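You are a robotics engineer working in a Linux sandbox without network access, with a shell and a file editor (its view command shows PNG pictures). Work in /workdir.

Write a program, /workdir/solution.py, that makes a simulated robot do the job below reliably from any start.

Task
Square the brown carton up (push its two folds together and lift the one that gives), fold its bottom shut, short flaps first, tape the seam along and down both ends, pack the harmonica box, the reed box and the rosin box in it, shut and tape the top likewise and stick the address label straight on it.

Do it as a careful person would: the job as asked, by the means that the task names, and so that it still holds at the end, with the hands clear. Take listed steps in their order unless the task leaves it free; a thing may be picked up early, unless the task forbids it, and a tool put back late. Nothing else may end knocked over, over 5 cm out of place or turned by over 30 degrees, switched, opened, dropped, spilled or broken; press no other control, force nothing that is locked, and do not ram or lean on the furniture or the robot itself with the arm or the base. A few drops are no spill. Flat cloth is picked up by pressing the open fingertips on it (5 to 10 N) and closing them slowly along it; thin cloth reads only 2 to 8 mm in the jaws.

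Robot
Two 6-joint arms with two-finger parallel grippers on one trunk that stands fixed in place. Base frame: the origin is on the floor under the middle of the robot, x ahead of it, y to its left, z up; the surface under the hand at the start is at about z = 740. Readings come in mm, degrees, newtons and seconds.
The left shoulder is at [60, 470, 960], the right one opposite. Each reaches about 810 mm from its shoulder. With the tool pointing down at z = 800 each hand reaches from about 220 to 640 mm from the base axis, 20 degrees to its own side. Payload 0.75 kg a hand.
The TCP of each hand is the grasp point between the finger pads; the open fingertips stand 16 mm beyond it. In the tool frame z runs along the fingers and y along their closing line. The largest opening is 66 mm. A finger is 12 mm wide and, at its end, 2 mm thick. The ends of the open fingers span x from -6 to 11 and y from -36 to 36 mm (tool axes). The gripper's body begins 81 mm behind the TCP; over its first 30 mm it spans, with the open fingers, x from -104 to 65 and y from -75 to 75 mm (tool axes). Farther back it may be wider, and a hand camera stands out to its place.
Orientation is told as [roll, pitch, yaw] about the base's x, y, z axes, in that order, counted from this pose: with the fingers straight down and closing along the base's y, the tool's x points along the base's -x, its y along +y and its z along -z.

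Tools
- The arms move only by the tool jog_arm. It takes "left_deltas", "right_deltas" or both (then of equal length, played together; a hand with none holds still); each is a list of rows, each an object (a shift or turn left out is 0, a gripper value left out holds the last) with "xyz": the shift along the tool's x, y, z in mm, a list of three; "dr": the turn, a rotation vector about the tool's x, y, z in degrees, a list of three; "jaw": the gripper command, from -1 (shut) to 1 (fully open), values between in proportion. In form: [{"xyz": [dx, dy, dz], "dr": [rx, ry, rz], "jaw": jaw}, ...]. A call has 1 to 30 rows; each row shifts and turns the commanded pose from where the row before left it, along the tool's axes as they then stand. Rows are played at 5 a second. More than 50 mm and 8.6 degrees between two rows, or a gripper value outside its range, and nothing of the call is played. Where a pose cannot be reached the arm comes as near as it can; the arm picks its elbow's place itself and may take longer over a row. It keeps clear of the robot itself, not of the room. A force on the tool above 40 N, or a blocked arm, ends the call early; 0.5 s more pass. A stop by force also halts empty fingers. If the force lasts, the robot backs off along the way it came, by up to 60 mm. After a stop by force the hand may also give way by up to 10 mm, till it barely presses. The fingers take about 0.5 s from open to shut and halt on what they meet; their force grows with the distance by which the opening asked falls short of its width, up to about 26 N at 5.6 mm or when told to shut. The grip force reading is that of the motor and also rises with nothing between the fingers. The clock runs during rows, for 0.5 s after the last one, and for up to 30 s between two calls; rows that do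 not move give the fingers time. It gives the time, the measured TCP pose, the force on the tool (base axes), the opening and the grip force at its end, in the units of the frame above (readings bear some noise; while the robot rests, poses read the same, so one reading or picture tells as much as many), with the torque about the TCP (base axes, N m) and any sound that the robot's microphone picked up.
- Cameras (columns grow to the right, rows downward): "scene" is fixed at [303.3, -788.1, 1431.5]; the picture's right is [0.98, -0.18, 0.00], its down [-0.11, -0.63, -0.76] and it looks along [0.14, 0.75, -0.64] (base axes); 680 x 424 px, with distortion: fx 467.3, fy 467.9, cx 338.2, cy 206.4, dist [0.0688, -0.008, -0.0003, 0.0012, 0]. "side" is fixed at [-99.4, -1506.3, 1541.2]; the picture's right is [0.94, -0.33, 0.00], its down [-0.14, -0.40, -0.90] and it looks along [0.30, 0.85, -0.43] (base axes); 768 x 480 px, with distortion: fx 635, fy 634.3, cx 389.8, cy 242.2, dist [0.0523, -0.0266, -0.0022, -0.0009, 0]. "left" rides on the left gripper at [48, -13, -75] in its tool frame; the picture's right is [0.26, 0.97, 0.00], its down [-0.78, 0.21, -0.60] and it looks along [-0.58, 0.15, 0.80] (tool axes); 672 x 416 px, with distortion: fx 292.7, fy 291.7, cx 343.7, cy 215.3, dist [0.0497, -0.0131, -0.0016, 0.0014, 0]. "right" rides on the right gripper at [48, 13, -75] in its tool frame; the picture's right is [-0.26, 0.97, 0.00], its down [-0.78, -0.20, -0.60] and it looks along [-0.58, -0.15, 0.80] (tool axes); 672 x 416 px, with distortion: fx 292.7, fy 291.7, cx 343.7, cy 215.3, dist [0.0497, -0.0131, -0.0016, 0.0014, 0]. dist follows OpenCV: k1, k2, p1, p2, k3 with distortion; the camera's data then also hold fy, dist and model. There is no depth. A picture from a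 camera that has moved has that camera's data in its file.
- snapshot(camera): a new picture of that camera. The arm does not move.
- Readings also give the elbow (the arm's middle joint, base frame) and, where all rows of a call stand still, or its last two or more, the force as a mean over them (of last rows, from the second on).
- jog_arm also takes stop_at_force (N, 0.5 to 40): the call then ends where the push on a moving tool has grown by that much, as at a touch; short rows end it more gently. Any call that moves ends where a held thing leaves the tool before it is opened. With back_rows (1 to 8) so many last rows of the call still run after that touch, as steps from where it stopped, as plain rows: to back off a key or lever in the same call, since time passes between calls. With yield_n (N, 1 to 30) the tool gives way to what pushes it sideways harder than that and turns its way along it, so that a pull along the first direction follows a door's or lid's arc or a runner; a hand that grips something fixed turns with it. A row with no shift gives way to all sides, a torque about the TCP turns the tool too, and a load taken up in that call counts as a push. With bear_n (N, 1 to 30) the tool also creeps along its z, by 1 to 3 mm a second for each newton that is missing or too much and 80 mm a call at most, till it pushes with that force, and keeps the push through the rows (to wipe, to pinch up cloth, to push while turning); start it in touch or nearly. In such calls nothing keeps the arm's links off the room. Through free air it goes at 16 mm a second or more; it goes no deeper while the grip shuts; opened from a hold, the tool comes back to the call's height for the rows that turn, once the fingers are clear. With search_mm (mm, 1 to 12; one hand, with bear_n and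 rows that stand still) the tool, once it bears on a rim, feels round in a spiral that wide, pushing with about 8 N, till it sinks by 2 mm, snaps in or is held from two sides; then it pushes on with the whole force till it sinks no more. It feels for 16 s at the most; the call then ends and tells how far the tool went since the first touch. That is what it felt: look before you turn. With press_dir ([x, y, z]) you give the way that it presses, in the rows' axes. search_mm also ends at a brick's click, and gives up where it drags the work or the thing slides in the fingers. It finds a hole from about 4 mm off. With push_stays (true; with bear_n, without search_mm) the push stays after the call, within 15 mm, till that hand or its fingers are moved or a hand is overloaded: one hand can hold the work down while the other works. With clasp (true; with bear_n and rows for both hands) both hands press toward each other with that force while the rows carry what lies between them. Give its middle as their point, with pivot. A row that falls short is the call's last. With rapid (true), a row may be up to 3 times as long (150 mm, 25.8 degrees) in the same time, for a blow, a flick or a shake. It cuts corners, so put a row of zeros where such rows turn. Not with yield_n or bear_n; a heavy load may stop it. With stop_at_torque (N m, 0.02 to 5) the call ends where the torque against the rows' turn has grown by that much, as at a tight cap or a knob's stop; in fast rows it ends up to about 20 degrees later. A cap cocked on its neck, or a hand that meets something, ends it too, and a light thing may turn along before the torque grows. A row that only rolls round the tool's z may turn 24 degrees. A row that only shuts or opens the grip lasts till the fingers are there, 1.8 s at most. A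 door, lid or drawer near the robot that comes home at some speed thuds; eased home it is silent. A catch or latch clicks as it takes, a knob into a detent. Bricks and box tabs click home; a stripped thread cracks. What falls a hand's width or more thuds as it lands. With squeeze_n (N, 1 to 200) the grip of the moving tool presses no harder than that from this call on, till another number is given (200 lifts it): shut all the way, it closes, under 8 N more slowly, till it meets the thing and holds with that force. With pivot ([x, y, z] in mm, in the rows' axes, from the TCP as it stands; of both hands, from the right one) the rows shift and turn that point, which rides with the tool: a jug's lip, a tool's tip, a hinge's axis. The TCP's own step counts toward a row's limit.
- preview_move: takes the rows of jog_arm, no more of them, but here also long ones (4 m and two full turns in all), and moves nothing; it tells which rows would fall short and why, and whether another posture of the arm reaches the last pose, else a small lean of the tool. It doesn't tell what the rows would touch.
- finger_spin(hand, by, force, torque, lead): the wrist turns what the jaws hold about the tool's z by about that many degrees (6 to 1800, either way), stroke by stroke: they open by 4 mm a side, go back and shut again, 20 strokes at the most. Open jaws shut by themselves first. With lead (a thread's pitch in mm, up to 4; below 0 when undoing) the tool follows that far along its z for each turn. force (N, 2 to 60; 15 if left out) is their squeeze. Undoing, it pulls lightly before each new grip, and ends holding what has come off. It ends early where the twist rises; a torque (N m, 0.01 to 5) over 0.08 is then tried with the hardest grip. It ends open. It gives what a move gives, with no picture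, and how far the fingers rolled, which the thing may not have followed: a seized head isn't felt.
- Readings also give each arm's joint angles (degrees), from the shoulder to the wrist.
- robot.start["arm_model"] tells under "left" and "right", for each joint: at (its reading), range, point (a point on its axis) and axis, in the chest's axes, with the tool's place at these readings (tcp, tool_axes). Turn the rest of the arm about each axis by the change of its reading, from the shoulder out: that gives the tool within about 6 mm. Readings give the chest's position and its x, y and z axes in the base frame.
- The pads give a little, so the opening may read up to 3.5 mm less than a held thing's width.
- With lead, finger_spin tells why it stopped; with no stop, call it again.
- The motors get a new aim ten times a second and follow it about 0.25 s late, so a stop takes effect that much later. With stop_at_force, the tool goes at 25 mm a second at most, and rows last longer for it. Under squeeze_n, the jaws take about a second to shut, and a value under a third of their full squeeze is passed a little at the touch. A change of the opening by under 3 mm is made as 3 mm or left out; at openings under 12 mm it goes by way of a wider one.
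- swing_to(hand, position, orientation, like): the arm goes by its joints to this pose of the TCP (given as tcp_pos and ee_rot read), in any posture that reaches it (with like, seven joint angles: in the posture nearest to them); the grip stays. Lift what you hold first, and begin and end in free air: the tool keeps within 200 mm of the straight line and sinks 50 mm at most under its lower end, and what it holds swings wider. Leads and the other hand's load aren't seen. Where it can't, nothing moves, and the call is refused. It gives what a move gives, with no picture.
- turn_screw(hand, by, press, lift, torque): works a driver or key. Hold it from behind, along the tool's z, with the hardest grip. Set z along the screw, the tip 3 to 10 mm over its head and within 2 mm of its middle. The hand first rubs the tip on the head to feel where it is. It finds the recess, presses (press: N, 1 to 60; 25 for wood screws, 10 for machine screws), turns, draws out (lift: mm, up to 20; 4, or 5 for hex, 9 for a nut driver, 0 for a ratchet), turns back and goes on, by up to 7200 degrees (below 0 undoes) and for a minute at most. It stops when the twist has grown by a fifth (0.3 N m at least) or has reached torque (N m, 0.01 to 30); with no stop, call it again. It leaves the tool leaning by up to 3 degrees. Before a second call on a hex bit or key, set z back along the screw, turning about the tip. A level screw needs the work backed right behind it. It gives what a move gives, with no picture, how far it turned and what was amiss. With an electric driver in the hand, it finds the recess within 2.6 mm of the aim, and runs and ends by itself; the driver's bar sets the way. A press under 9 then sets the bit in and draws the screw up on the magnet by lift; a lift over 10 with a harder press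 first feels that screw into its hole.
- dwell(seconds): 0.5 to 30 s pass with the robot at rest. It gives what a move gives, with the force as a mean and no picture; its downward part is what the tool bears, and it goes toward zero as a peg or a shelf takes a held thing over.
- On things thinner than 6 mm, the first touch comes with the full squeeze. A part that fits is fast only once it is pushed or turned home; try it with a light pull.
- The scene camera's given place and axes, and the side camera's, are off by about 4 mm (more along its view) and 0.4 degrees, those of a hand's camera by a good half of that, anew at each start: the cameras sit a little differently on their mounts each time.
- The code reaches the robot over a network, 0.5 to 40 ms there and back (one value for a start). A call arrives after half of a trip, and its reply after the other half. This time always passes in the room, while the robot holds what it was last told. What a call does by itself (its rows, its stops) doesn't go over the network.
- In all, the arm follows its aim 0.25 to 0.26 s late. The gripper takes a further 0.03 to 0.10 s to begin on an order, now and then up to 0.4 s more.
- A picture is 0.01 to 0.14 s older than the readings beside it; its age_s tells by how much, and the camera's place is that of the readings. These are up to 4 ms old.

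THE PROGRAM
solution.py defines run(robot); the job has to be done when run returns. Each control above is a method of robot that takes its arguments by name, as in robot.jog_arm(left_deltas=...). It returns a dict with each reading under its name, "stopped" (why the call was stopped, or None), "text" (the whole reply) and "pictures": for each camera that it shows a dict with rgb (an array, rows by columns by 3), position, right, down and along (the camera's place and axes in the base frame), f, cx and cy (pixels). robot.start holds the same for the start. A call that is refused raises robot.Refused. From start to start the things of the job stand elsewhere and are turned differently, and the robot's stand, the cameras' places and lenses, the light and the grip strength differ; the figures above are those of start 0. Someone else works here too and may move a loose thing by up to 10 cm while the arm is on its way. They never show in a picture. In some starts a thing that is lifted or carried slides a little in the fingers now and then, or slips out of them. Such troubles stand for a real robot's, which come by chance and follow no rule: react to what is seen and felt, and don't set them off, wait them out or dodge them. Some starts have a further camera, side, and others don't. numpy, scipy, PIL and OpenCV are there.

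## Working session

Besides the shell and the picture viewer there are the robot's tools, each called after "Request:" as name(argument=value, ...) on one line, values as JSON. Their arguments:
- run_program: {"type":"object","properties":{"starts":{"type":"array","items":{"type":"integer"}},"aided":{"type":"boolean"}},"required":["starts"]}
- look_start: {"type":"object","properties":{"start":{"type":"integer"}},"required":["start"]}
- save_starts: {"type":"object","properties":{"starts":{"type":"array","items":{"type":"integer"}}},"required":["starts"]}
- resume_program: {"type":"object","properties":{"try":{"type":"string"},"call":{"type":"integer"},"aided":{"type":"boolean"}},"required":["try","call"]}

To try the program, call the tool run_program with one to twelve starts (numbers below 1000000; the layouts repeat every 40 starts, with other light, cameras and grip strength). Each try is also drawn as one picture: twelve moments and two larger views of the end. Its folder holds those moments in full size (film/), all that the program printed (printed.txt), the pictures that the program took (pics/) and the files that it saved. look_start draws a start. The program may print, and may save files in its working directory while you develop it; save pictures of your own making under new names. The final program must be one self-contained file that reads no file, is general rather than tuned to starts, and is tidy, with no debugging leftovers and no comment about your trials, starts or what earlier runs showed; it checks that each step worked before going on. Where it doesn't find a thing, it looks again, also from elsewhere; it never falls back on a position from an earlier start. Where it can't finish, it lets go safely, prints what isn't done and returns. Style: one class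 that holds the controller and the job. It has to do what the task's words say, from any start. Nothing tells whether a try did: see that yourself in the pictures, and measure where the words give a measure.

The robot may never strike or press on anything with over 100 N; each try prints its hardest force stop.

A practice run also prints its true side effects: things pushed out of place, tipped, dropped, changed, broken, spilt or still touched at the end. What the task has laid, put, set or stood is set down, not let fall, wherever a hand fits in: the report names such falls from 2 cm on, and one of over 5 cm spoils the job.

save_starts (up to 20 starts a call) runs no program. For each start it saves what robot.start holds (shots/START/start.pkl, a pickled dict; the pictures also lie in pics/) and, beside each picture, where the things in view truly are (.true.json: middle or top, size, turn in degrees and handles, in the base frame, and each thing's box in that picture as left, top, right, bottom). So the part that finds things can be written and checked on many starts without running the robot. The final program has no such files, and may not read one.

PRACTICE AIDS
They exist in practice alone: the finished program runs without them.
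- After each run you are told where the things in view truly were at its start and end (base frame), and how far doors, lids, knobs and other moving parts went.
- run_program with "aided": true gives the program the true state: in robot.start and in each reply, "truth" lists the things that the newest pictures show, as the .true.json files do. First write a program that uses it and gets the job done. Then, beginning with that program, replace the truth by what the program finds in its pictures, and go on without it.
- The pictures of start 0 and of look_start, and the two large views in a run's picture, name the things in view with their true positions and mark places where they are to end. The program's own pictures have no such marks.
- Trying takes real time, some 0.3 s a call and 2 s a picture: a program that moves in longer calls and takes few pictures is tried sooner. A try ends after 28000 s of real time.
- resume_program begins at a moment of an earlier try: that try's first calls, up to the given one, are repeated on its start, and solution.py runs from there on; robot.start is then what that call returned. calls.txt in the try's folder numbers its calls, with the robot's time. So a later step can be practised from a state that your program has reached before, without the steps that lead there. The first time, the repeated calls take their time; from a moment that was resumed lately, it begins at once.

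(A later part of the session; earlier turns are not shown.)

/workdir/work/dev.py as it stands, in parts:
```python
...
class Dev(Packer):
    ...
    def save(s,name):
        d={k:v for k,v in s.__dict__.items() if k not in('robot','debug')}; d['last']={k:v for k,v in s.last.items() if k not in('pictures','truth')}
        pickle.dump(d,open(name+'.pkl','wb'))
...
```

View /workdir/runs/096_start232/film.png

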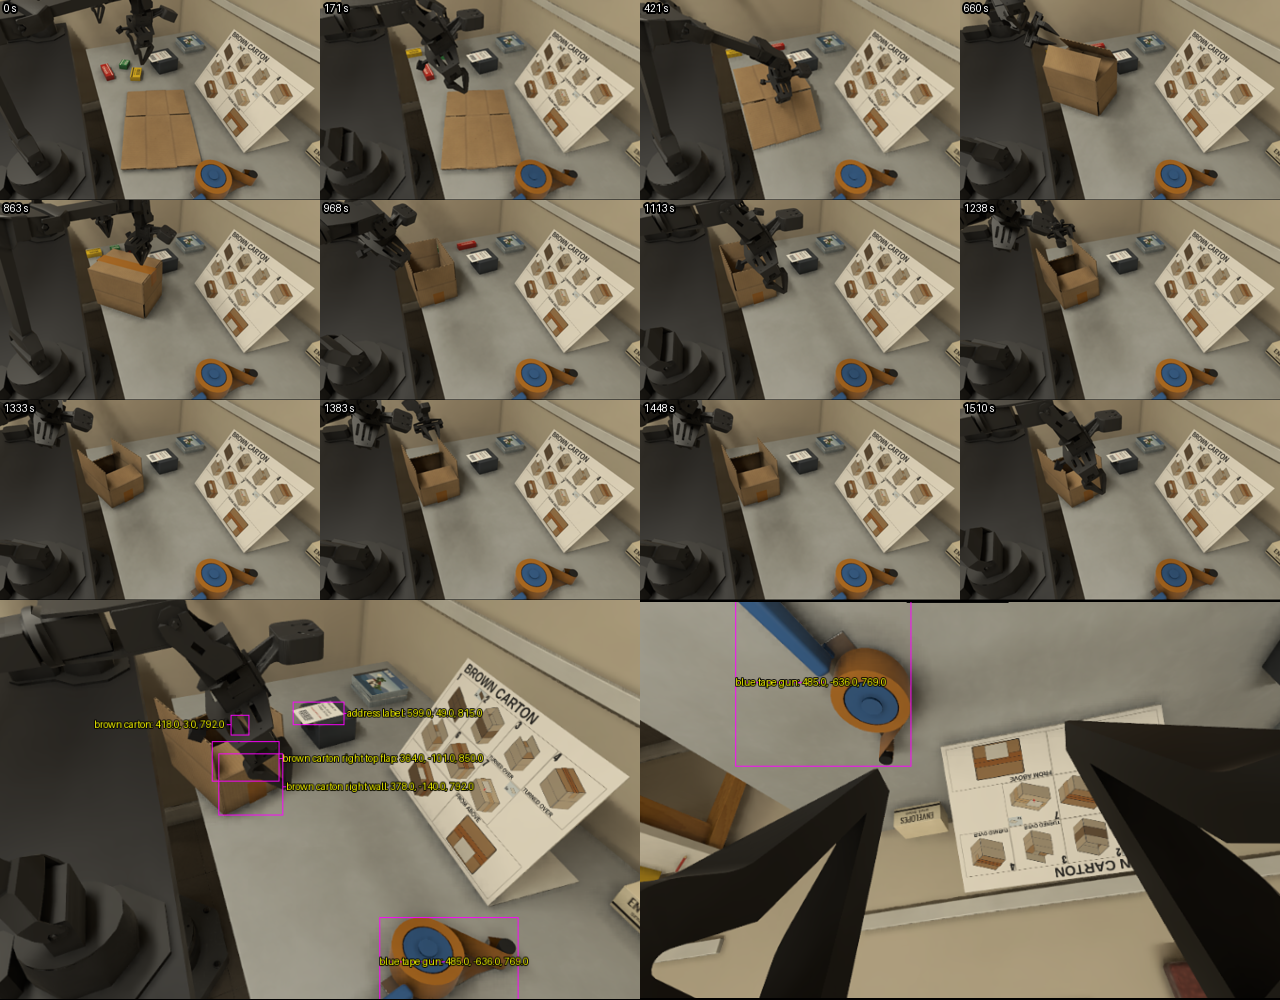

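```bash
cd /workdir; cat work/src/60_fold.py; cat work/src/90_job.py; grep -n "stopped\|force" runs/096_start232/calls.txt | tail -20 | cut -c1-200; wc -l runs/096_start232/calls.txt; ls runs/096_start232/pics | wc -l
```

```text
    # ---- Folding the flaps

    def fold_short(self, over=150):
        """Folds in both short flaps, so far and for so long that they spring back to level."""
        top = self.things["carton"].frame

        def push(hand, tilt, roll, angle, back=0):
            end = SIDE[hand]
            normal = vec(end * cos(angle), 0, sin(angle))
            point = vec(end * 120, 0, -3.5) + 64 * vec(-end * sin(angle), 0, cos(angle)) + (3.5 + back) * normal
            tool = lean(90 + 90 * end, np.interp(angle, (0, 50, 95, 150), (tilt, 42, 42, 8)), roll)
            return placed(top, touching(point, tool, -normal))

        def way(hand, rise, *own):
            hold = hand, *own
            return [shifted(push(*hold, 0, 25 - rise / 5), rise * UP), push(*hold, 0, 12),
                    *[push(*hold, a) for a in np.linspace(0, over, 10)],
                    push(*hold, 120, 5), push(*hold, 95, 10), backed(push(*hold, 90, 30), 70)]

        self.grip({hand: 0 for hand in HANDS})
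        ways, _ = self.ready(way, {hand: list(itertools.product((45, 10), (42, 30), (0, 180))) for hand in HANDS},
                             ignore=("carton",))
        self.confirm("carton")
        shear = tuple(self.things["carton"].extras[4:])
        for flaps in ((0, 90, 0, 90), (0, 90, 0, 0), (0, 0, 0, 90)):
            self.hope_for(extras=flaps + shear)
        for jammed in (25, -25) if shear else ():
            self.hope_for(extras=(0, 0, 0, 0, jammed))
        self.follow(part(ways, 1, -3), step=8)
        for seconds in (4, 8, 16):
            self.settle({hand: ways[hand][-4] for hand in HANDS})
            self.call("dwell", seconds=seconds)
        self.show("dwelt")
        self.follow(part(ways, -3), step=12)
        self.review()

    def fold_long(self, side, angle=80):
        """Takes a long flap by its left edge and turns it in, pressing the carton on the table meanwhile."""
        top, flaps = self.things["carton"].frame, self.things["carton"].extras.copy()
        angles = np.linspace(flaps[1 + side], angle, 9)

        def way(*hold):
            steps = [(angles[0], 55), *[(a, 0) for a in angles], (0.75 * angle, 0), (0.5 * angle, 0), (0.5 * angle, 55)]
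            return [on_flap(top, side, a, *hold, back) for a, back in steps]

        self.grip({LEFT: 36})
        poses, _ = self.ready_one(LEFT, way, itertools.product((85, 75), (0, 180)), ignore=("carton",))
        self.confirm("carton")
        self.go(LEFT, poses[1], step=8)
        self.grip({LEFT: 0})
        self.check_grip(LEFT, "flap", 3)
        flaps[1 + side] = 38
        self.hope_for(extras=flaps)
        self.show("pinched")
        forces = np.interp(angles, (0, 20, 45, 80), (8, 9, 5, 2.5))
        self.go(LEFT, *[pressing(LEFT, pose, -force * UP, (0, 0, 0)) for pose, force in zip(poses[1:], forces)], step=6, hold=3)
        self.show("folded")
        self.go(LEFT, *poses[-3:-1], step=8)
        self.grip({LEFT: 36})
        self.go(LEFT, poses[-1], step=10)
        self.review()

    def hold_shut(self, force=14):
        """Presses the near long flap down with the right hand, then both with the open left fingers astride the seam."""
        top = self.things["carton"].frame

        def helper(tilt, roll, angle, back=0):
            normal = vec(0, -cos(angle), sin(angle))
            point = vec(70, 1.75 - BREADTH, 0) + 58 * vec(0, sin(angle), cos(angle)) + (1.75 + back) * normal
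            return placed(top, touching(point, lean(90, tilt, roll), -normal))

        def press(tilt, roll, height):
            return placed(top, tip_at((-75, np.interp(height, (5, 52), (-3, 13)), 2 + height), lean(0, tilt, roll)))

        def way(hand, *hold):
            if hand == LEFT:
                return [press(*hold, 95)] * 6 + [press(*hold, height) for height in (52, 25, 0)]
            return [shifted(helper(*hold, 30, 20), 35 * UP), *[helper(*hold, a) for a in (35, 50, 65, 78, 88, 88, 88, 88)]]

        self.grip({LEFT: OPENING, RIGHT: 0})
        ways, holds = self.ready(way, {LEFT: list(itertools.product((35, 45), (0, 180))),
                                       RIGHT: list(itertools.product((25, 40), (0, 180)))}, ignore=("carton",))
        self.confirm("carton")
        for angle in (90, 53):
            self.hope_for(extras=(angle, 90, angle, 90))
        self.follow(part(ways, 1, 6), step=8)
        self.settle({RIGHT: ways[RIGHT][5]})
        self.show("near")
        self.things["carton"].extras[0] = 88
        top = self.glance("carton")
        poses = way(LEFT, *holds[LEFT])
        self.go(LEFT, *poses[6:], step=8)
        self.go(LEFT, pressing(LEFT, poses[-1], -force * UP), step=6)
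        self.show("both")
        self.nudge(RIGHT, 60 * UP)
        self.things["carton"].extras[:] = 90
        return self.glance("carton")

    # ---- The job

    def next_step(self):
        """What is to be done next as the things were last seen: its name, a method and its arguments. None when all is done."""
        carton = self.things["carton"]
        if self.things["gun"].shape is overturned_shape:
            return "turn the gun back over", self.right_gun
        if self.lies_flat():
            flat = self.squaring_place()
            if flat is None or self.gun_room(TAPING_GRASP) < 1:
                return "move the gun aside", self.move_gun_aside
            zones = self.zones(flat)
            for name in sorted(ITEMS, key=lambda name: (self.tried.count(f"put the {name} aside"), -ITEMS[name][1])):
                if room_between(footprint(self.things[name], self.things[name].frame), zones) < 0:
                    return f"put the {name} aside", self.park, name, zones
            if flat is not carton.frame:
                return "slide the flat carton clear", self.slide_flat, flat
        if self.lies_flat() or carton.shape is tube_shape and carton.extras[0] < 80:
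            return "square the carton", self.square_up
        if carton.shape is tube_shape:
            return ("push the carton within reach", self.push_tube) if self.cramped else ("stand the carton up", self.stand_up)
        end = "top" if carton.shape is upright_shape else "bottom"
        if f"tape the {end}" not in self.done:
            return self.closing_step(end)
        if end == "bottom":
            return "turn the carton over", self.turn_over
        for hand in HANDS:
            if self.holds[hand] == "label":
                return "lay the label on", self.stick_label, hand
        if "lay the label on" not in self.done:
            return "take the label", self.take_label
        if "press the label down" not in self.done:
            return "press the label down", self.press_label
        if any(apart(self.things["gun"].frame, self.home) > (20, 12)):
            return "put the gun back", self.move_gun, self.home
        return None

    def closing_step(self, end):
        """The next step with the carton standing and this end of it up."""
        carton = self.things["carton"]
        near, right, far, left, *shear = carton.extras
        aim, place, leeway = "taping", self.taping_place(), vec(11, 4)
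        if min(near, far) < 22:
            aim, place, leeway = "folding", self.packing_place() if end == "top" else self.folding_place(), vec(35, 9)
        moving, truing = f"move the carton for {aim} its {end}", "true the standing carton up"
        leeway *= 0.15 if self.cramped else 1.6 if moving in self.done else 1
        if any(apart(carton.frame, place) > leeway) and min(near, far) < 75:
            return moving, self.tow, place
        if abs(sum(shear)) > 3 + self.tried.count(truing):
            return truing, self.true_up
        for name in ITEMS:
            if end == "top" and f"pack the {name}" not in self.done:
                return f"pack the {name}", self.pack, name
        if min(right, left) < 75:
            return f"fold the short {end} flaps", self.fold_short
        for name, side, angle in (("far", 1, far), ("near", -1, near)):
            if angle < 22:
                return f"fold the {name} {end} flap", self.fold_long, side
        if self.gun_room(TAPING_GRASP) < 0.5:
            return "move the gun aside", self.move_gun_aside
        return f"tape the {end}", self.tape, f"cover the {end} seam"

    def work(self):
        """Takes step after step. After one has failed it lets go, looks afresh and goes on from what it sees."""
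        step = "look the table over", self.survey
        while step:
            name, method, *arguments = step
            if self.tried.count(name) == (15 if method == self.recover else 5):
                raise RuntimeError(f"it didn't manage to {name}")
            self.tried.append(name)
            self.stage(name)
            try:
                method(*arguments)
                self.done.add(name)
                self.cramped &= method == self.recover
                step = self.next_step()
            except RuntimeError as trouble:
                print(f"Couldn't {name}: {trouble}.")
                self.note("TROUBLE", trouble)
                self.cramped |= "reach" in str(trouble)
                step = ("recover", self.recover) if self.home else step

    def recover(self):
        """Lets go, and looks for the carton and for the thing that was being handled."""
        self.let_go()
        self.review()
        name, carton = self.handled, self.things["carton"]
        if name == "gun":
            self.locate_gun(self.things[name].frame)
        elif name and not (carton.shape is upright_shape and max(carton.extras) < 20 and self.is_packed(name)):
            self.locate(name, *[small_box(name, self.things[name].frame, height) for height in ITEMS[name][::-1]], hands=(LEFT,))
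        self.handled = None

    def let_go(self):
        """Takes the hands off the work, and puts back the gun or the box that they hold."""
        for hand in HANDS[::-1]:
            name, pose = self.holds[hand], self.pose(hand)
            if name and name != "label":
                self.grip({hand: 0})
                if self.gap(hand) < 12:
                    under = placed(pose, seen_from(self.grasp[hand], ORIGIN))
                    self.register(name, moved(self.things[name],
                                              level(*under[0][:2], self.things[name].frame[0][2], yaw_of(under))))
                    self.unload(hand)
            if not self.holds[hand] and self.gap(hand) < 56:
                self.grip({hand: self.gap(hand) + 10}, squeeze_n=200)
            for away in (shifted(backed(pose, 40), 30 * UP), shifted(pose, 40 * UP), backed(pose, 30)):
                if self.chain({hand: [away]}, self.aimed, 8, 5):
                    self.go(hand, away, step=8)
                    break
        for hand in HANDS:
            if self.holds[hand] not in (None, "label"):
                self.put_back(hand)

    def finish(self):
        """Does the job and takes the hands away. Where it can't finish, it lets go and tells what isn't done."""
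        try:
            self.work()
        except RuntimeError as trouble:
            print(f"Giving up, as {trouble}. Not done: {', '.join(step for step in JOB if step not in self.done)}.")
            with contextlib.suppress(RuntimeError):
                self.let_go()
        for hand in HANDS:
            with contextlib.suppress(RuntimeError):
                self.travel(hand, REST)


def run(robot):
    Packer(robot).finish()
758 runs/096_start232/calls.txt
470
```

```bash
cd /workdir; awk 'NR>=560 && NR<=680' runs/096_start232/calls.txt | cut -c1-110 | grep -v snapshot | head -90; ls runs/096_start232/pics | grep png | tail -100 | tr '\n' ' '; ls runs/096_start232/film
```

```text
560 1136.3 s jog_arm
561 1137.6 s jog_arm
562 1141.8 s jog_arm
563 1143.6 s jog_arm
564 1144.3 s jog_arm
565 1148.5 s jog_arm
567 1150.6 s jog_arm
568 1157.7 s jog_arm
569 1163.0 s jog_arm
570 1169.0 s jog_arm
573 1175.8 s jog_arm
574 1177.3 s jog_arm
575 1178.3 s jog_arm
576 1179.6 s jog_arm
577 1181.9 s jog_arm
578 1183.2 s jog_arm
579 1185.6 s jog_arm
580 1187.1 s jog_arm
581 1191.0 s jog_arm
582 1191.8 s swing_to
584 1196.4 s jog_arm
585 1197.1 s swing_to
589 1200.0 s jog_arm
590 1206.5 s jog_arm
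593 1208.6 s jog_arm
594 1209.9 s jog_arm
595 1214.9 s jog_arm
596 1217.2 s jog_arm
597 1218.4 s jog_arm
598 1220.3 s jog_arm
599 1221.6 s jog_arm
600 1227.3 s jog_arm
601 1228.1 s swing_to
603 1229.6 s jog_arm
607 1232.0 s jog_arm
608 1238.2 s jog_arm
611 1240.4 s jog_arm
612 1241.7 s jog_arm
613 1246.3 s jog_arm
614 1248.4 s jog_arm
615 1249.7 s jog_arm
616 1251.7 s jog_arm
617 1253.4 s jog_arm
618 1260.0 s jog_arm
619 1260.8 s swing_to
621 1262.2 s jog_arm
625 1264.6 s jog_arm
626 1268.9 s jog_arm
627 1270.0 s swing_to
628 1272.2 s jog_arm
631 1274.1 s jog_arm
632 1275.5 s jog_arm
633 1278.2 s jog_arm
634 1279.1 s jog_arm
635 1280.0 s jog_arm
636 1281.3 s jog_arm
637 1282.9 s jog_arm
638 1284.2 s jog_arm
639 1289.1 s jog_arm
640 1290.2 s swing_to
641 1294.0 s jog_arm
643 1294.9 s jog_arm
647 1297.2 s jog_arm
648 1300.9 s jog_arm
649 1302.1 s swing_to
650 1307.2 s jog_arm
653 1309.6 s jog_arm
654 1310.9 s jog_arm
655 1315.2 s jog_arm
656 1317.5 s jog_arm
657 1318.8 s jog_arm
658 1320.8 s jog_arm
659 1322.1 s jog_arm
660 1328.7 s jog_arm
661 1330.8 s jog_arm
662 1331.6 s swing_to
664 1333.3 s jog_arm
668 1335.6 s jog_arm
669 1342.6 s jog_arm
670 1348.5 s jog_arm
673 1350.5 s jog_arm
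674 1351.8 s jog_arm
675 1353.9 s jog_arm
676 1354.9 s jog_arm
677 1355.8 s jog_arm
678 1357.1 s jog_arm
679 1358.6 s jog_arm
680 1359.9 s jog_arm
476_right.png 477_scene.png 478_side.png 482_left.png 483_scene.png 484_side.png 486_left.png 487_scene.png 488_side.png 492_left.png 494_right.png 495_scene.png 496_side.png 498_left.png 500_right.png 501_scene.png 502_side.png 504_left.png 506_right.png 507_scene.png 508_side.png 511_left.png 513_left.png 514_scene.png 515_side.png 519_left.png 520_scene.png 521_side.png 523_left.png 524_scene.png 525_side.png 543_left.png 547_left.png 548_scene.png 549_side.png 551_left.png 552_scene.png 553_side.png 572_left.png 577_left.png 578_scene.png 579_side.png 581_left.png 582_scene.png 583_side.png 601_left.png 606_scene.png 607_side.png 618_left.png 621_right.png 622_scene.png 623_side.png 626_scene.png 627_side.png 637_left.png 639_right.png 640_scene.png 641_side.png 644_scene.png 645_side.png 655_left.png 657_right.png 658_scene.png 659_side.png 664_scene.png 665_side.png 677_left.png 679_right.png 680_scene.png 681_side.png 686_scene.png 687_side.png 698_left.png 700_right.png 701_scene.png 702_side.png 706_scene.png 707_side.png 719_left.png 721_right.png 722_scene.png 723_side.png 728_scene.png 729_side.png 740_left.png 742_right.png 743_scene.png 744_side.png 748_scene.png 749_side.png 762_left.png 764_right.png 765_scene.png 766_side.png 771_scene.png 772_side.png 783_left.png 785_right.png 786_scene.png 787_side.png 00_0s.png
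01_171s.png
02_421s.png
03_660s.png
04_863s.png
05_968s.png
06_1113s.png
07_1238s.png
08_1333s.png
09_1383s.png
10_1448s.png
11_1510s.png
```

```bash
cd /workdir; cat work/replay.py; cat work/t223.py; cat work/x223.py; cat work/stub.py
```

```text
from case import *
import json
def view(b,run,start,name,near=None):
    f=f'/workdir/runs/{run}_start{start}/pics/{name}'; p=json.load(open(f+'.json')); cam=name.split('_')[1]
    v=SimpleNamespace(camera=cam,told=camera_pose(p),distortion=p.get('dist',[0]*5),focal=vec(p['f'],p.get('fy',p['f'])),centre=vec(p['cx'],p['cy']),read=None,rgb=np.array(Image.open(f+'.png').convert('RGB')))
    if cam in HANDS:
        qs=inverse(cam,placed(v.told,seen_from(b.mount[cam],ORIGIN)))
        v.read=max(qs,key=lambda q:q[4])
    if cam in b.grey: b.balance(v)
    return v
def rebuild(run,start):
    f=f'/workdir/work/re_{run}_{start}.pkl'
    b=Packer(FakeRobot(start%40)); b.note=lambda *a:None
    names=sorted([os.path.basename(x)[:-4] for x in glob.glob(f'/workdir/runs/{run}_start{start}/pics/*.png')],key=lambda n:int(n.split('_')[0]))
    b.names=names; b.skew={n.split('_')[1]:np.zeros(6) for n in names if n.startswith('000')}
    if os.path.exists(f): b.__dict__.update(pickle.load(open(f,'rb'))); return b
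    sv=[n for n in names if not n.startswith('000')][:12+len(b.skew)]
    V=[view(b,run,start,n) for n in sv]; print(b.find_all(V)); b.map_table(V)
    pickle.dump({k:getattr(b,k) for k in('offset','shift','skew','grey','things','room','edge','end')},open(f,'wb')); return b
from replay import *
b=rebuild('085',223)
pl=b.folding_place()
V=[view(b,'085',223,n) for n in ('321_left','323_right','324_scene','325_side')]
for sh in (0,30,45,55,65,75,-45,-55,-65):
    t0=time.time(); G=thing(upturned_shape,'brown',shifted(pl,(TALL+WALL)*UP),(0,0,0,0,sh))
    g=b.identify([G],V); print(sh,g and (fr(g.frame),g.extras,round(g.agreement,2)),round(time.time()-t0,1))
import sys; sys.path.insert(0,'/workdir/work')
from dev import *
def revive(robot,cls=Dev,extras=(0,0,0,0,5)):
    b=cls(FakeRobot(23)); b.robot=robot; b.fix=False; b.resumed=True
    b.__dict__.update(pickle.load(open('/workdir/work/re_085_223.pkl','rb')))
    b.last.update(robot.start); b.home=b.things['gun'].frame
    for h in HANDS:
        b.aimed[h]=b.joints(h); b.command[h]=forward(h,b.drive(h,b.aimed[h],0))
    for n in ITEMS: b.room.pop(n,None)
    b.register('carton',thing(upturned_shape,'brown',shifted(b.folding_place(),(TALL+WALL)*UP),extras))
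    for h in HANDS: b.swing(h,b.aimed[h])
    b.review(); return b
def fold(self,d,gap=0,over=150,finish=True):
    top = self.things["carton"].frame
    def push(hand, tilt, roll, angle, back=0):
        end = SIDE[hand]
        normal = vec(end * cos(angle), 0, sin(angle))
        point = vec(end * 120, end*d*np.interp(angle,(50,90),(1,0.3)), -3.5) + 64 * vec(-end * sin(angle), 0, cos(angle)) + (3.5 + back) * normal
        tool = lean(90 + 90 * end, np.interp(angle, (0, 50, 95, 150), (tilt, 42, 42, 8)), roll)
        return placed(top, touching(point, tool, -normal))
    def way(hand, rise, *own):
        hold = hand, *own
        return [shifted(push(*hold, 0, 25 - rise / 5), rise * UP), push(*hold, 0, 12),
                *[push(*hold, a) for a in np.linspace(0, over, 10)],
                push(*hold, 120, 5), push(*hold, 95, 10), backed(push(*hold, 90, 30), 70)]
    self.grip({hand: gap for hand in HANDS})
    ways, _ = self.ready(way, {hand: list(itertools.product((45, 10), (42, 30), (0, 180))) for hand in HANDS}, ignore=("carton",))
    for flaps in ((0, 90, 0, 90), (0, 90, 0, 0), (0, 0, 0, 90)):
        self.hope_for(extras=(*flaps, *self.things["carton"].extras[4:]))
    self.follow(part(ways, 1, 3), step=8)
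    for k in range(3,12):
        self.follow(part(ways, k, k+1), step=8)
        if k<8 or k==11: self.show('phi %.0f'%((k-2)*over/9))
    if finish:
        for seconds in (4, 8, 16):
            self.settle({hand: ways[hand][-4] for hand in HANDS}); self.call("dwell", seconds=seconds)
        self.follow(part(ways, -3), step=12); self.review()
import sys; sys.path.insert(0,'/workdir/work')
from dev import *
def run(robot):
    Dev.fix=False; Dev(robot).go_on()
```

```bash
cd /workdir; cat > work/mont.py <<'EOF'
import sys
from PIL import Image, ImageDraw
# mont.py dir cols name[:crop] ...
d=sys.argv[1]; cols=int(sys.argv[2]); W,H=int(1500/cols),int(1500/cols*0.64)
names=sys.argv[3:]; rows=-(-len(names)//cols)
M=Image.new('RGB',(cols*W,rows*H))
for i,n in enumerate(names):
    n,*c=n.split(':'); im=Image.open(f'{d}/{n}.png').convert('RGB')
    if c: im=im.crop(tuple(map(int,c[0].split(','))))
    im=im.resize((W,H),Image.LANCZOS); ImageDraw.Draw(im).text((4,4),n,fill=(255,255,0)); M.paste(im,(i%cols*W,i//cols*H))
M.save('/workdir/work/c1.png')
EOF
c=:80,0,400,260; python3 work/mont.py runs/096_start232/pics 3 578_scene$c 581_left 582_scene$c 601_left 606_scene$c 618_left 621_right 622_scene$c 626_scene$c
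```

```text
(no output)
```

View /workdir/work/c1.png

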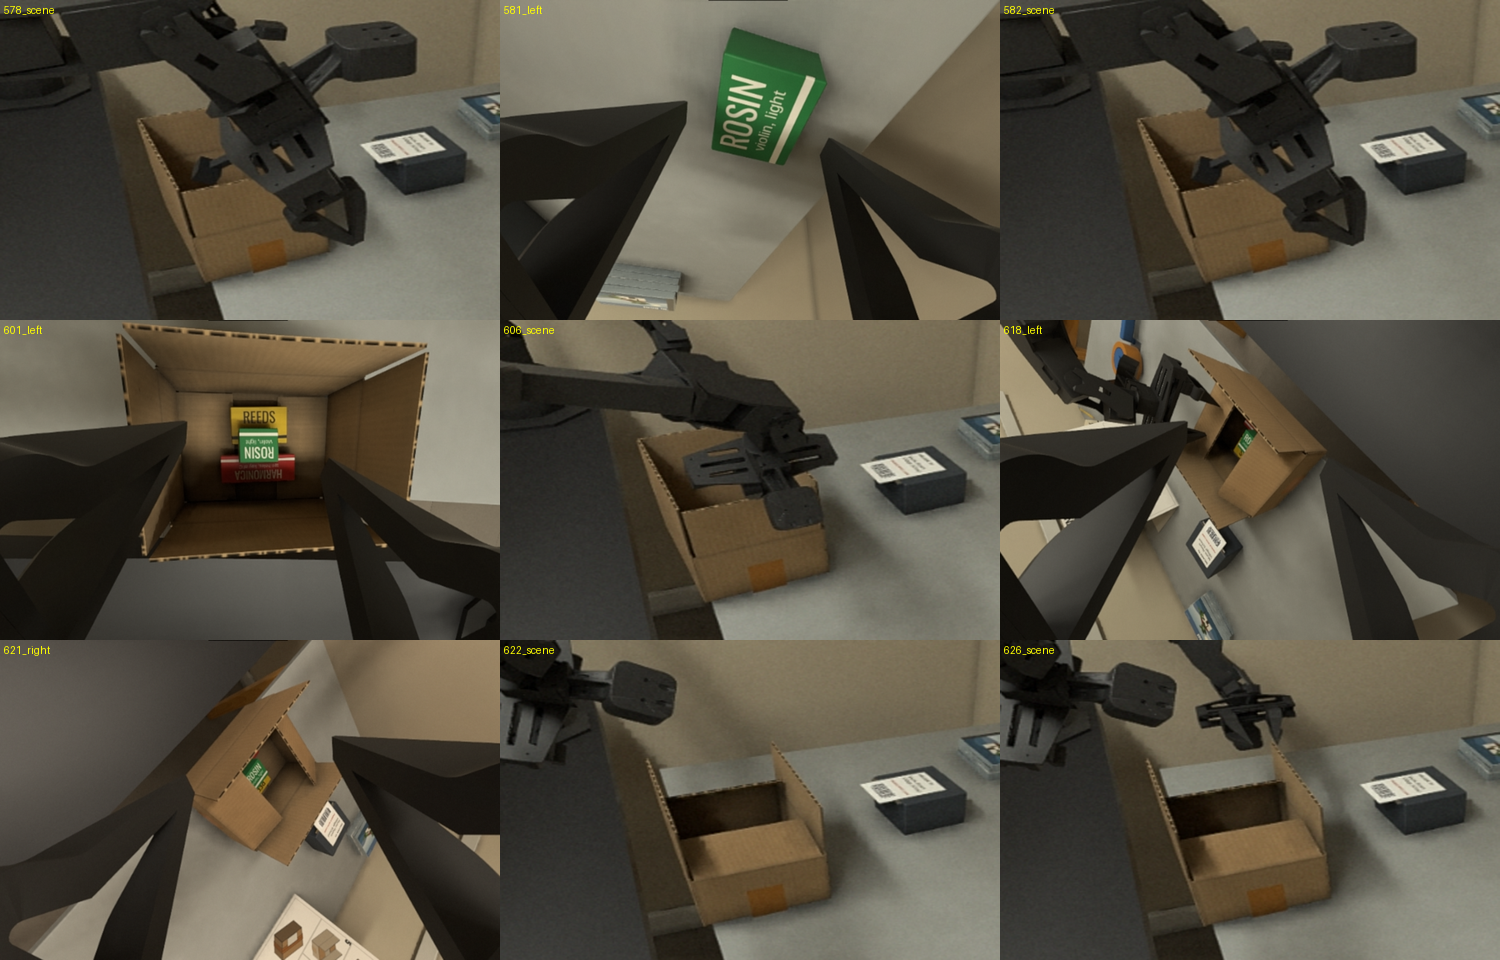

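```bash
cd /workdir; sed -n 570,600p runs/096_start232/calls.txt | cut -c1-110; head -3 runs/096_start232/calls.txt; cat work/src/20_ctl.py
```

```text
570 1169.0 s jog_arm
571 1169.0 s snapshot
572 1169.1 s snapshot
573 1175.8 s jog_arm
574 1177.3 s jog_arm
575 1178.3 s jog_arm
576 1179.6 s jog_arm
577 1181.9 s jog_arm
578 1183.2 s jog_arm
579 1185.6 s jog_arm
580 1187.1 s jog_arm
581 1191.0 s jog_arm
582 1191.8 s swing_to
583 1191.8 s snapshot
584 1196.4 s jog_arm
585 1197.1 s swing_to
586 1197.1 s snapshot
587 1197.2 s snapshot
588 1197.3 s snapshot
589 1200.0 s jog_arm
590 1206.5 s jog_arm
591 1206.5 s snapshot
592 1206.6 s snapshot
593 1208.6 s jog_arm
594 1209.9 s jog_arm
595 1214.9 s jog_arm
596 1217.2 s jog_arm
597 1218.4 s jog_arm
598 1220.3 s jog_arm
599 1221.6 s jog_arm
600 1227.3 s jog_arm
1 2.6 s jog_arm
2 3.3 s swing_to
3 9.9 s jog_arm


class Packer:
    """Drives the two arms, finds the things in the pictures and does the job."""

    def __init__(self, robot):
        self.robot = robot
        self.last = dict(robot.start)
        self.random = np.random.default_rng(0)
        self.offset = {h: np.zeros(6) for h in HANDS}  # true joint angles minus read ones
        self.shift = {h: np.zeros(3) for h in HANDS}  # the shoulder's true place minus its given one
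        self.bias = {h: np.zeros(6) for h in HANDS}  # where the joints rest beyond what sag() tells
        self.play = {h: np.zeros(6) for h in HANDS}  # the way each joint last moved
        self.burden = {h: (0, np.zeros(3)) for h in HANDS}  # the weight that a hand carries, and its middle
        self.aimed = {h: self.joints(h) for h in HANDS}
        self.command = {h: forward(h, self.drive(h, self.aimed[h], 0)) for h in HANDS}
        self.anchored = {h: False for h in HANDS}  # whether the robot is known to hold self.command
        self.load = {h: np.zeros((0, 4)) for h in HANDS}  # what a hand carries, as balls
        self.mount = {h: seen_from(self.pose(h), camera_pose(robot.start["pictures"][h])) for h in HANDS}
        self.skew = {camera: np.zeros(6) for camera in robot.start["pictures"]}  # how each camera is off its given pose
        self.grey = {}  # the table's colour in each camera
        self.things = {}
        self.hoped = []  # how the carton may be after the step in hand
        self.tried, self.done = [], set()  # the steps that have been begun, and those that have been taken
        self.holds = {h: None for h in HANDS}  # the name of what a hand carries
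        self.grasp = {}  # a hand's pose in the frame of what it carries
        self.handled = None  # the name of the loose thing that the step in hand is about
        self.cramped = False  # whether the last step failed for want of reach
        self.heard = []  # the sounds so far
        self.home = None  # where the gun belongs
        self.edge, self.end = None, None  # the x of the table's near edge, and the y of its left end
        self.room = {"table": block((500, 0, TABLE - 200), (2000, 3000, 400)),
                     "shelf": block((-100, 0, 690), (566, 1300, 288)),
                     "wall": block((500, 900, 1000), (3000, 500, 2000))}

    # ---- Moving the arms

    def call(self, name, **arguments):
        reply = getattr(self.robot, name)(**arguments)
        self.last.update(reply)
        self.heard += " ".join(re.findall("heard: (.*)", reply["text"])).replace(",", " ").split()
        return reply

    def joints(self, hand):
        return np.delete(vec(*self.last[hand + "_joint angles"]), 2) + self.offset[hand]

    def pose(self, hand):
        """Where the tool is: its reading, corrected by what the pictures have told of the arm."""
        q = self.joints(hand)
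        (p0, axes0), (p1, axes1) = forward(hand, q - self.offset[hand]), shifted(forward(hand, q), self.shift[hand])
        roll, pitch, yaw = self.last[hand + "_ee_rot"]
        return self.last[hand + "_tcp_pos"] + p1 - p0, axes1 @ axes0.T @ rz(yaw) @ ry(pitch) @ rx(roll) @ DOWN

    def goal(self, hand):
        return shifted(forward(hand, self.aimed[hand]), self.shift[hand])

    def postures(self, hand, pose):
        return inverse(hand, shifted(pose, -self.shift[hand]))

    def miss(self, hand):
        """How far something keeps the tool from its goal."""
        return self.pose(hand)[0] - self.goal(hand)[0]

    def gap(self, hand):
        return self.last[hand + "_finger_gap"]

    def drive(self, hand, q, play):
        """The joint command under which the arm comes to rest at q."""
        weight, middle = self.burden[hand]
        return (q - self.offset[hand] - self.bias[hand] - sag(hand, q) + FRICTION_LAG * play
                + give(hand, q, weight * UP, middle))

    def play_joints(self, paths, hold=0, **options):
        """Plays equally long lists of joint angles, one a hand."""
        paths = {h: list(qs) + [qs[-1]] * hold for h, qs in paths.items()}
        for first in range(0, len(next(iter(paths.values()))), 30):
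            rows = {hand: [] for hand in paths}
            for hand, qs in paths.items():
                for q in qs[first:first + 30]:
                    self.play[hand] = np.clip(self.play[hand] + (q - self.aimed[hand]) * 4, -1, 1)
                    step, axes = seen_from(self.command[hand], forward(hand, self.drive(hand, q, self.play[hand])))
                    row = vec(step, turn_between(np.eye(3), axes))
                    row /= max(1, *np.linalg.norm(row, axis=1) / ROW_LIMITS)
                    rows[hand].append({"xyz": row[0].tolist(), "dr": row[1].tolist()})
                    self.command[hand], self.aimed[hand] = placed(self.command[hand], (row[0], turn(row[1]))), q
            self.jog(rows, **options)

    def jog(self, rows, **options):
        """Plays rows, a list a hand. Raises if the robot stops them."""
        try:
            stopped = self.call("jog_arm", **{hand + "_deltas": rows[hand] for hand in rows}, **options)["stopped"]
        except self.robot.Refused as refusal:
            stopped = str(refusal)
        if stopped:
            for hand in rows:
                self.aimed[hand], self.play[hand], self.anchored[hand] = self.joints(hand), np.zeros(6), False
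                self.command[hand] = forward(hand, self.drive(hand, self.aimed[hand], 0))
            raise RuntimeError("a move was stopped: " + stopped)

    def chain(self, ways, begin, step, angle):
        """Joint angles, a list a hand, from begin along lists of poses in straight lines and small steps. Also gives
        the places of the poses in these lists. None where a pose can't be reached without a jump."""
        paths, marks = {h: [begin[h]] for h in ways}, [0]
        for k in range(len(next(iter(ways.values())))):
            starts = {h: forward(h, paths[h][-1]) for h in ways}
            moves = {h: (ways[h][k][0] - self.shift[h] - p, turn_between(axes, ways[h][k][1])) for h, (p, axes) in starts.items()}
            full = 1 / math.ceil(max(max(np.linalg.norm(d) / step, np.linalg.norm(w) / angle, 1) - 1e-6
                                     for d, w in moves.values()))
            done, stride = 0, full
            while done < 1 - 1e-6:
                share, found = min(done + stride, 1), {}
                for h, (p, axes) in starts.items():
                    pose = p + share * moves[h][0], axes @ turn(share * moves[h][1])
                    found[h] = next((q for q in inverse(h, pose) if np.abs(q - paths[h][-1]).max() < 2 * angle + 4), None)
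                if any(q is None for q in found.values()):
                    stride /= 2
                    if stride < full / 10:
                        return None
                    continue
                done, stride = share, min(2 * stride, full)
                for h in ways:
                    paths[h].append(found[h])
            marks.append(len(paths[h]) - 1)
        return paths, marks

    def follow(self, ways, step=20, angle=5, **options):
        """Takes one hand or both along lists of poses in straight lines."""
        found = self.chain(ways, self.aimed, step, angle)
        if not found:
            raise RuntimeError("a pose is out of reach")
        if len(found[1]) > 1:
            self.play_joints({h: path[1:] for h, path in found[0].items()}, **options)

    def go(self, hand, *poses, **options):
        self.follow({hand: poses}, **options)

    def nudge(self, hand, by, **options):
        self.go(hand, shifted(self.goal(hand), by), **options)

    def settle(self, poses, rounds=2, axes=(1, 1, 1)):
        """Brings the tools' points to those of these poses, along the base's axes named, by aiming beyond them."""
        for _ in range(rounds):
            lacks = {h: (pose[0] - self.pose(h)[0]) * axes for h, pose in poses.items()}
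            if max(np.linalg.norm(lack) for lack in lacks.values()) < 1:
                break
            aims = {h: np.clip(self.goal(h)[0] + lacks[h], pose[0] - 20, pose[0] + 20) for h, pose in poses.items()}
            self.follow({h: [shifted(self.goal(h), (aims[h] - self.goal(h)[0]) * axes)] for h in poses}, step=6, hold=1)

    def grip(self, gaps, **options):
        """Sets the opening of one hand or both."""
        self.jog({hand: [{"jaw": 2 * gap / OPENING - 1}] * 3 for hand, gap in gaps.items()}, **options)

    def learn(self, hand):
        """In free air: takes what the arm is off its goal into the next commands."""
        self.bias[hand] += 0.6 * np.clip(self.joints(hand) - self.aimed[hand], -3, 3)

    def swing(self, hand, target):
        """In free air: moves the arm by its joints, and so sets its command outright, which rows only add to."""
        q = self.drive(hand, target, self.play[hand])
        position, axes = forward(hand, q)
        angles = Rotation.from_matrix(axes @ DOWN.T).as_euler("xyz", degrees=True)
        try:
            reply = self.call("swing_to", hand=hand, position=position.tolist(), orientation=angles.tolist(),
                              like=np.insert(q, 2, 0).tolist())
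        except self.robot.Refused as refusal:
            self.note("swing refused", refusal)
            return False
        self.aimed[hand], self.command[hand], self.anchored[hand] = target, (position, axes), not reply["stopped"]
        return True

    def adopt(self, hand):
        """Goes on from where the arm is, after it has failed to follow."""
        self.aimed[hand], self.play[hand], self.anchored[hand] = self.joints(hand), np.zeros(6), False
        if not self.swing(hand, self.aimed[hand]):
            raise RuntimeError(f"the {hand} arm doesn't follow")

    # ---- Keeping clear of things

    def balls(self, hand, q, gap=None):
        """The arm and what it carries as balls (x, y, z, radius) in the base frame."""
        (tcp, axes), elbow, wrist, _ = linkage(hand, q)
        opened = vec(0, (self.gap(hand) if gap is None else gap) / 2, 0, 0)
        jaws = [(piece + opened) * (1, side, 1, 1) for piece in (FINGER, KNUCKLE) for side in (1, -1)]
        tool = carried((tcp, axes), np.vstack([*jaws, GRIPPER, self.load[hand]]))
        links = np.vstack([np.linspace(wrist, elbow, 7), np.linspace(elbow, SHOULDER[hand], 6)[1:]])
        return np.vstack([tool, np.column_stack([links, np.full(len(links), 45)])]) + (*self.shift[hand], 0)

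    def clearance(self, hand, q, ignore=(), other=None, fingers=True, gap=None):
        """The least distance from the arm to the room, to its own upper part and to the other arm's balls."""
        balls = self.balls(hand, q, gap)[0 if fingers else 2 * len(FINGER):]
        column = [(*SHOULDER[h][:2], z, 85) for h in HANDS for z in (860, 930)]
        return min(room_between(balls, self.obstacles(*ignore)), distance(balls[:-12], np.vstack([balls[-5:], column])) - 10,
                   math.inf if other is None else distance(balls, other) - 10)

    def obstacles(self, *ignore):
        return [box for name, boxes in self.room.items() if name not in ignore for box in boxes]

    def other_arm(self, hand):
        return self.balls(OTHER[hand], self.aimed[OTHER[hand]])

    def route(self, hand, target):
        """The legs, as pairs of joint angles, of a way through free air to target."""
        start, other = self.aimed[hand], self.other_arm(hand)
        ends = [(forward(hand, q)[0], self.clearance(hand, q, other=other) - 3) for q in (start, target)]

        def clear(q):
            tcp = forward(hand, q)[0]
            need = min([30] + [room + 0.15 * np.linalg.norm(tcp - place) for place, room in ends])
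            return self.clearance(hand, q, other=other) >= need

        def free(a, b):
            path = [q for leg in legs(a, b) for q in strides(hand, *leg)]
            return all(clear(q) for q in path[3::4]) and all(clear(q) for q in path)

        def exits(q):
            poses = [shifted(backed(forward(hand, q), back), rise * UP)
                     for back, rise in ((0, 60), (50, 30), (0, 150), (80, 100))]
            return ([c for pose in poses for c in inverse(hand, pose) if np.abs(c - q).max() < 60]
                    + [vec(q[0], -15, 110, *q[3:]), vec(15, -25, 115, *q[3:])])

        def halfways(share):
            q, line = start + share * (target - start), ends[0][0] + share * (ends[1][0] - ends[0][0])
            poses = [(line + by, forward(hand, q)[1]) for by in itertools.product((-70, 0, 60), (0,), (0, 60, 120))]
            return [c for pose in poses for c in inverse(hand, pose) if np.abs(c - q).max() < 60]

        def cost(a, b):
            height = forward(hand, (a + b) / 2)[0][2] - TABLE if heavy else 100
            return 20 + np.abs((b - a) * (2, 2, 1.5, 1, 1, 0.7)).max() * height / 100 + 60 * (a[4] * b[4] < 0)

        heavy = self.holds[hand] == "gun"  # it is carried low
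        nodes, fresh, known = [start, target], exits(start) + exits(target), {}
        fresh += [q for share in (0.2, 0.4, 0.6, 0.8) if heavy for q in halfways(share)]
        for spread in np.linspace(1, 3, 6):
            nodes += [q for q in fresh if slack(q) > 5 and abs(q[4]) > 14 and clear(q)]
            costs = np.array([[cost(a, b) for b in nodes] for a in nodes])
            while True:
                for edge, fine in known.items():
                    costs[edge] *= fine
                before = dijkstra(costs, indices=0, return_predecessors=True)[1]
                if before[1] < 0:
                    break
                edges = [(before[1], 1)]
                while edges[0][0]:
                    edges.insert(0, (before[edges[0][0]], edges[0][0]))
                for i, j in edges:
                    if (i, j) not in known:
                        known[i, j] = known[j, i] = free(nodes[i], nodes[j])
                    if not known[i, j]:
                        break
                else:
                    return [leg for i, j in edges for leg in legs(nodes[i], nodes[j])]
            fresh = [start + self.random.random() * (target - start) + vec(0, -12, -8, 0, 0, 0)
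                     + spread * self.random.normal(0, (12, 12, 12, 25, 25, 25)) for _ in range(25)]
        raise RuntimeError(f"the {hand} arm finds no free way")

    def travel(self, hand, target):
        """Takes the arm through free air to these joint angles."""
        for _ in range(3):
            for straightens, group in itertools.groupby(self.route(hand, target), lambda leg: leg[0][4] * leg[1][4] < 0):
                path = [q for leg in group for q in strides(hand, *leg)]
                if not straightens:
                    self.play_joints({hand: path})
                elif not self.swing(hand, path[-1]):
                    self.flip_aloft(hand, path[-1][3:])
                    break
                if np.abs(self.joints(hand) - path[-1]).max() > 12:
                    self.note("astray", self.joints(hand), path[-1])
                    self.adopt(hand)
                    break
            else:
                if not self.anchored[hand]:
                    self.swing(hand, target)
                self.learn(hand)
                return
        raise RuntimeError(f"the {hand} arm doesn't get where it is sent")

    def flip_aloft(self, hand, wrist):
        """Takes the wrist through its straight posture to these angles high over the table, where a stray arm hits nothing."""
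        self.travel(hand, vec(*REST[:3], *self.aimed[hand][3:]))
        if not self.swing(hand, vec(*REST[:3], *wrist)):
            self.play_joints({hand: strides(hand, self.aimed[hand], vec(*REST[:3], *wrist))})
            self.adopt(hand)

    def rate(self, hand, poses, ignore=(), gap=None, other=None, absent=()):
        """The best way to hold the arm along poses, as a score and the joint angles at each; under 0 it won't do."""
        ways = [(-1000, [self.aimed[hand]])]
        for first in self.postures(hand, poses[0]) if all(self.postures(hand, pose) for pose in poses) else ():
            found = self.chain({hand: poses[1:]}, {hand: first}, 60, 15)
            if not found:
                continue
            path = found[0][hand]
            score = min(min(slack(q) - 4, abs(q[4]) - 10, (q[2] - 26) * 0.7, 25) for q in path)
            if score > 0:
                room = min(self.clearance(hand, q, ignore, other, False, gap) for q in path)
                score = min(score, room - 3, self.clearance(hand, first, absent, other, True, gap) - 5)
            ways.append((score, [path[k] for k in found[1]]))
        return max(ways, key=lambda way: self.handiness(hand, *way))

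    def handiness(self, hand, score, path):
        """A score, raised a little if the arm hasn't far to go."""
        return score + (score > 0) * 10 / (1 + np.abs(path[0] - self.aimed[hand]).max() / 100)

    def best_score(self, hand, way, options=((),), **checks):
        return max((self.rate(hand, way(*option), **checks)[0] for option in options), default=-1)

    def ready(self, way, options, common=((),), **checks):
        """Takes one arm or both to the beginning of those poses way(hand, *common option, *own option) that suit them
        best and keep them apart. Gives these poses and their options, by hands."""
        def rated(hand, shared):
            other = self.other_arm(hand) if len(options) == 1 else None
            entries = [(*self.rate(hand, way(hand, *shared, *own), other=other, **checks), (*shared, *own))
                       for own in options[hand]]
            return [SimpleNamespace(hand=hand, score=self.handiness(hand, score, path), first=path[0], option=option,
                                    balls=[self.balls(hand, q) for q in path])
                    for score, path, option in sorted(entries, key=lambda entry: -self.handiness(hand, *entry[:2]))[:8]
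                    if score >= 0]

        def merit(plans):
            rooms = [distance(a, b) - 5 for a, b in zip(plans[0].balls, plans[1].balls)] if plans[1:] else []
            return min([plan.score for plan in plans] + rooms) + 0.01 * sum(plan.score for plan in plans)

        choices = [plans for shared in common for plans in itertools.product(*[rated(hand, shared) for hand in options])]
        plans = max(choices, key=merit, default=None)
        if plans is None or merit(plans) < 0:
            raise RuntimeError("there is no room or reach for the next move")
        self.note("chosen", *[(plan.hand, plan.option) for plan in plans], "score %.0f" % merit(plans))
        if plans[1:] and self.clearance(plans[0].hand, plans[0].first, tuple(self.room), self.other_arm(plans[0].hand)) < 40:
            self.clear_for(plans[0].hand)
        for plan in plans:
            self.travel(plan.hand, plan.first)
        return {plan.hand: way(plan.hand, *plan.option) for plan in plans}, {plan.hand: plan.option for plan in plans}

    def ready_one(self, hand, way, options=((),), **checks):
        ways, chosen = self.ready(lambda _, *option: way(*option), {hand: list(options)}, **checks)
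        return ways[hand], chosen[hand]

    def clear_for(self, hand):
        """Takes the other arm out of the way."""
        self.travel(OTHER[hand], REST)
```

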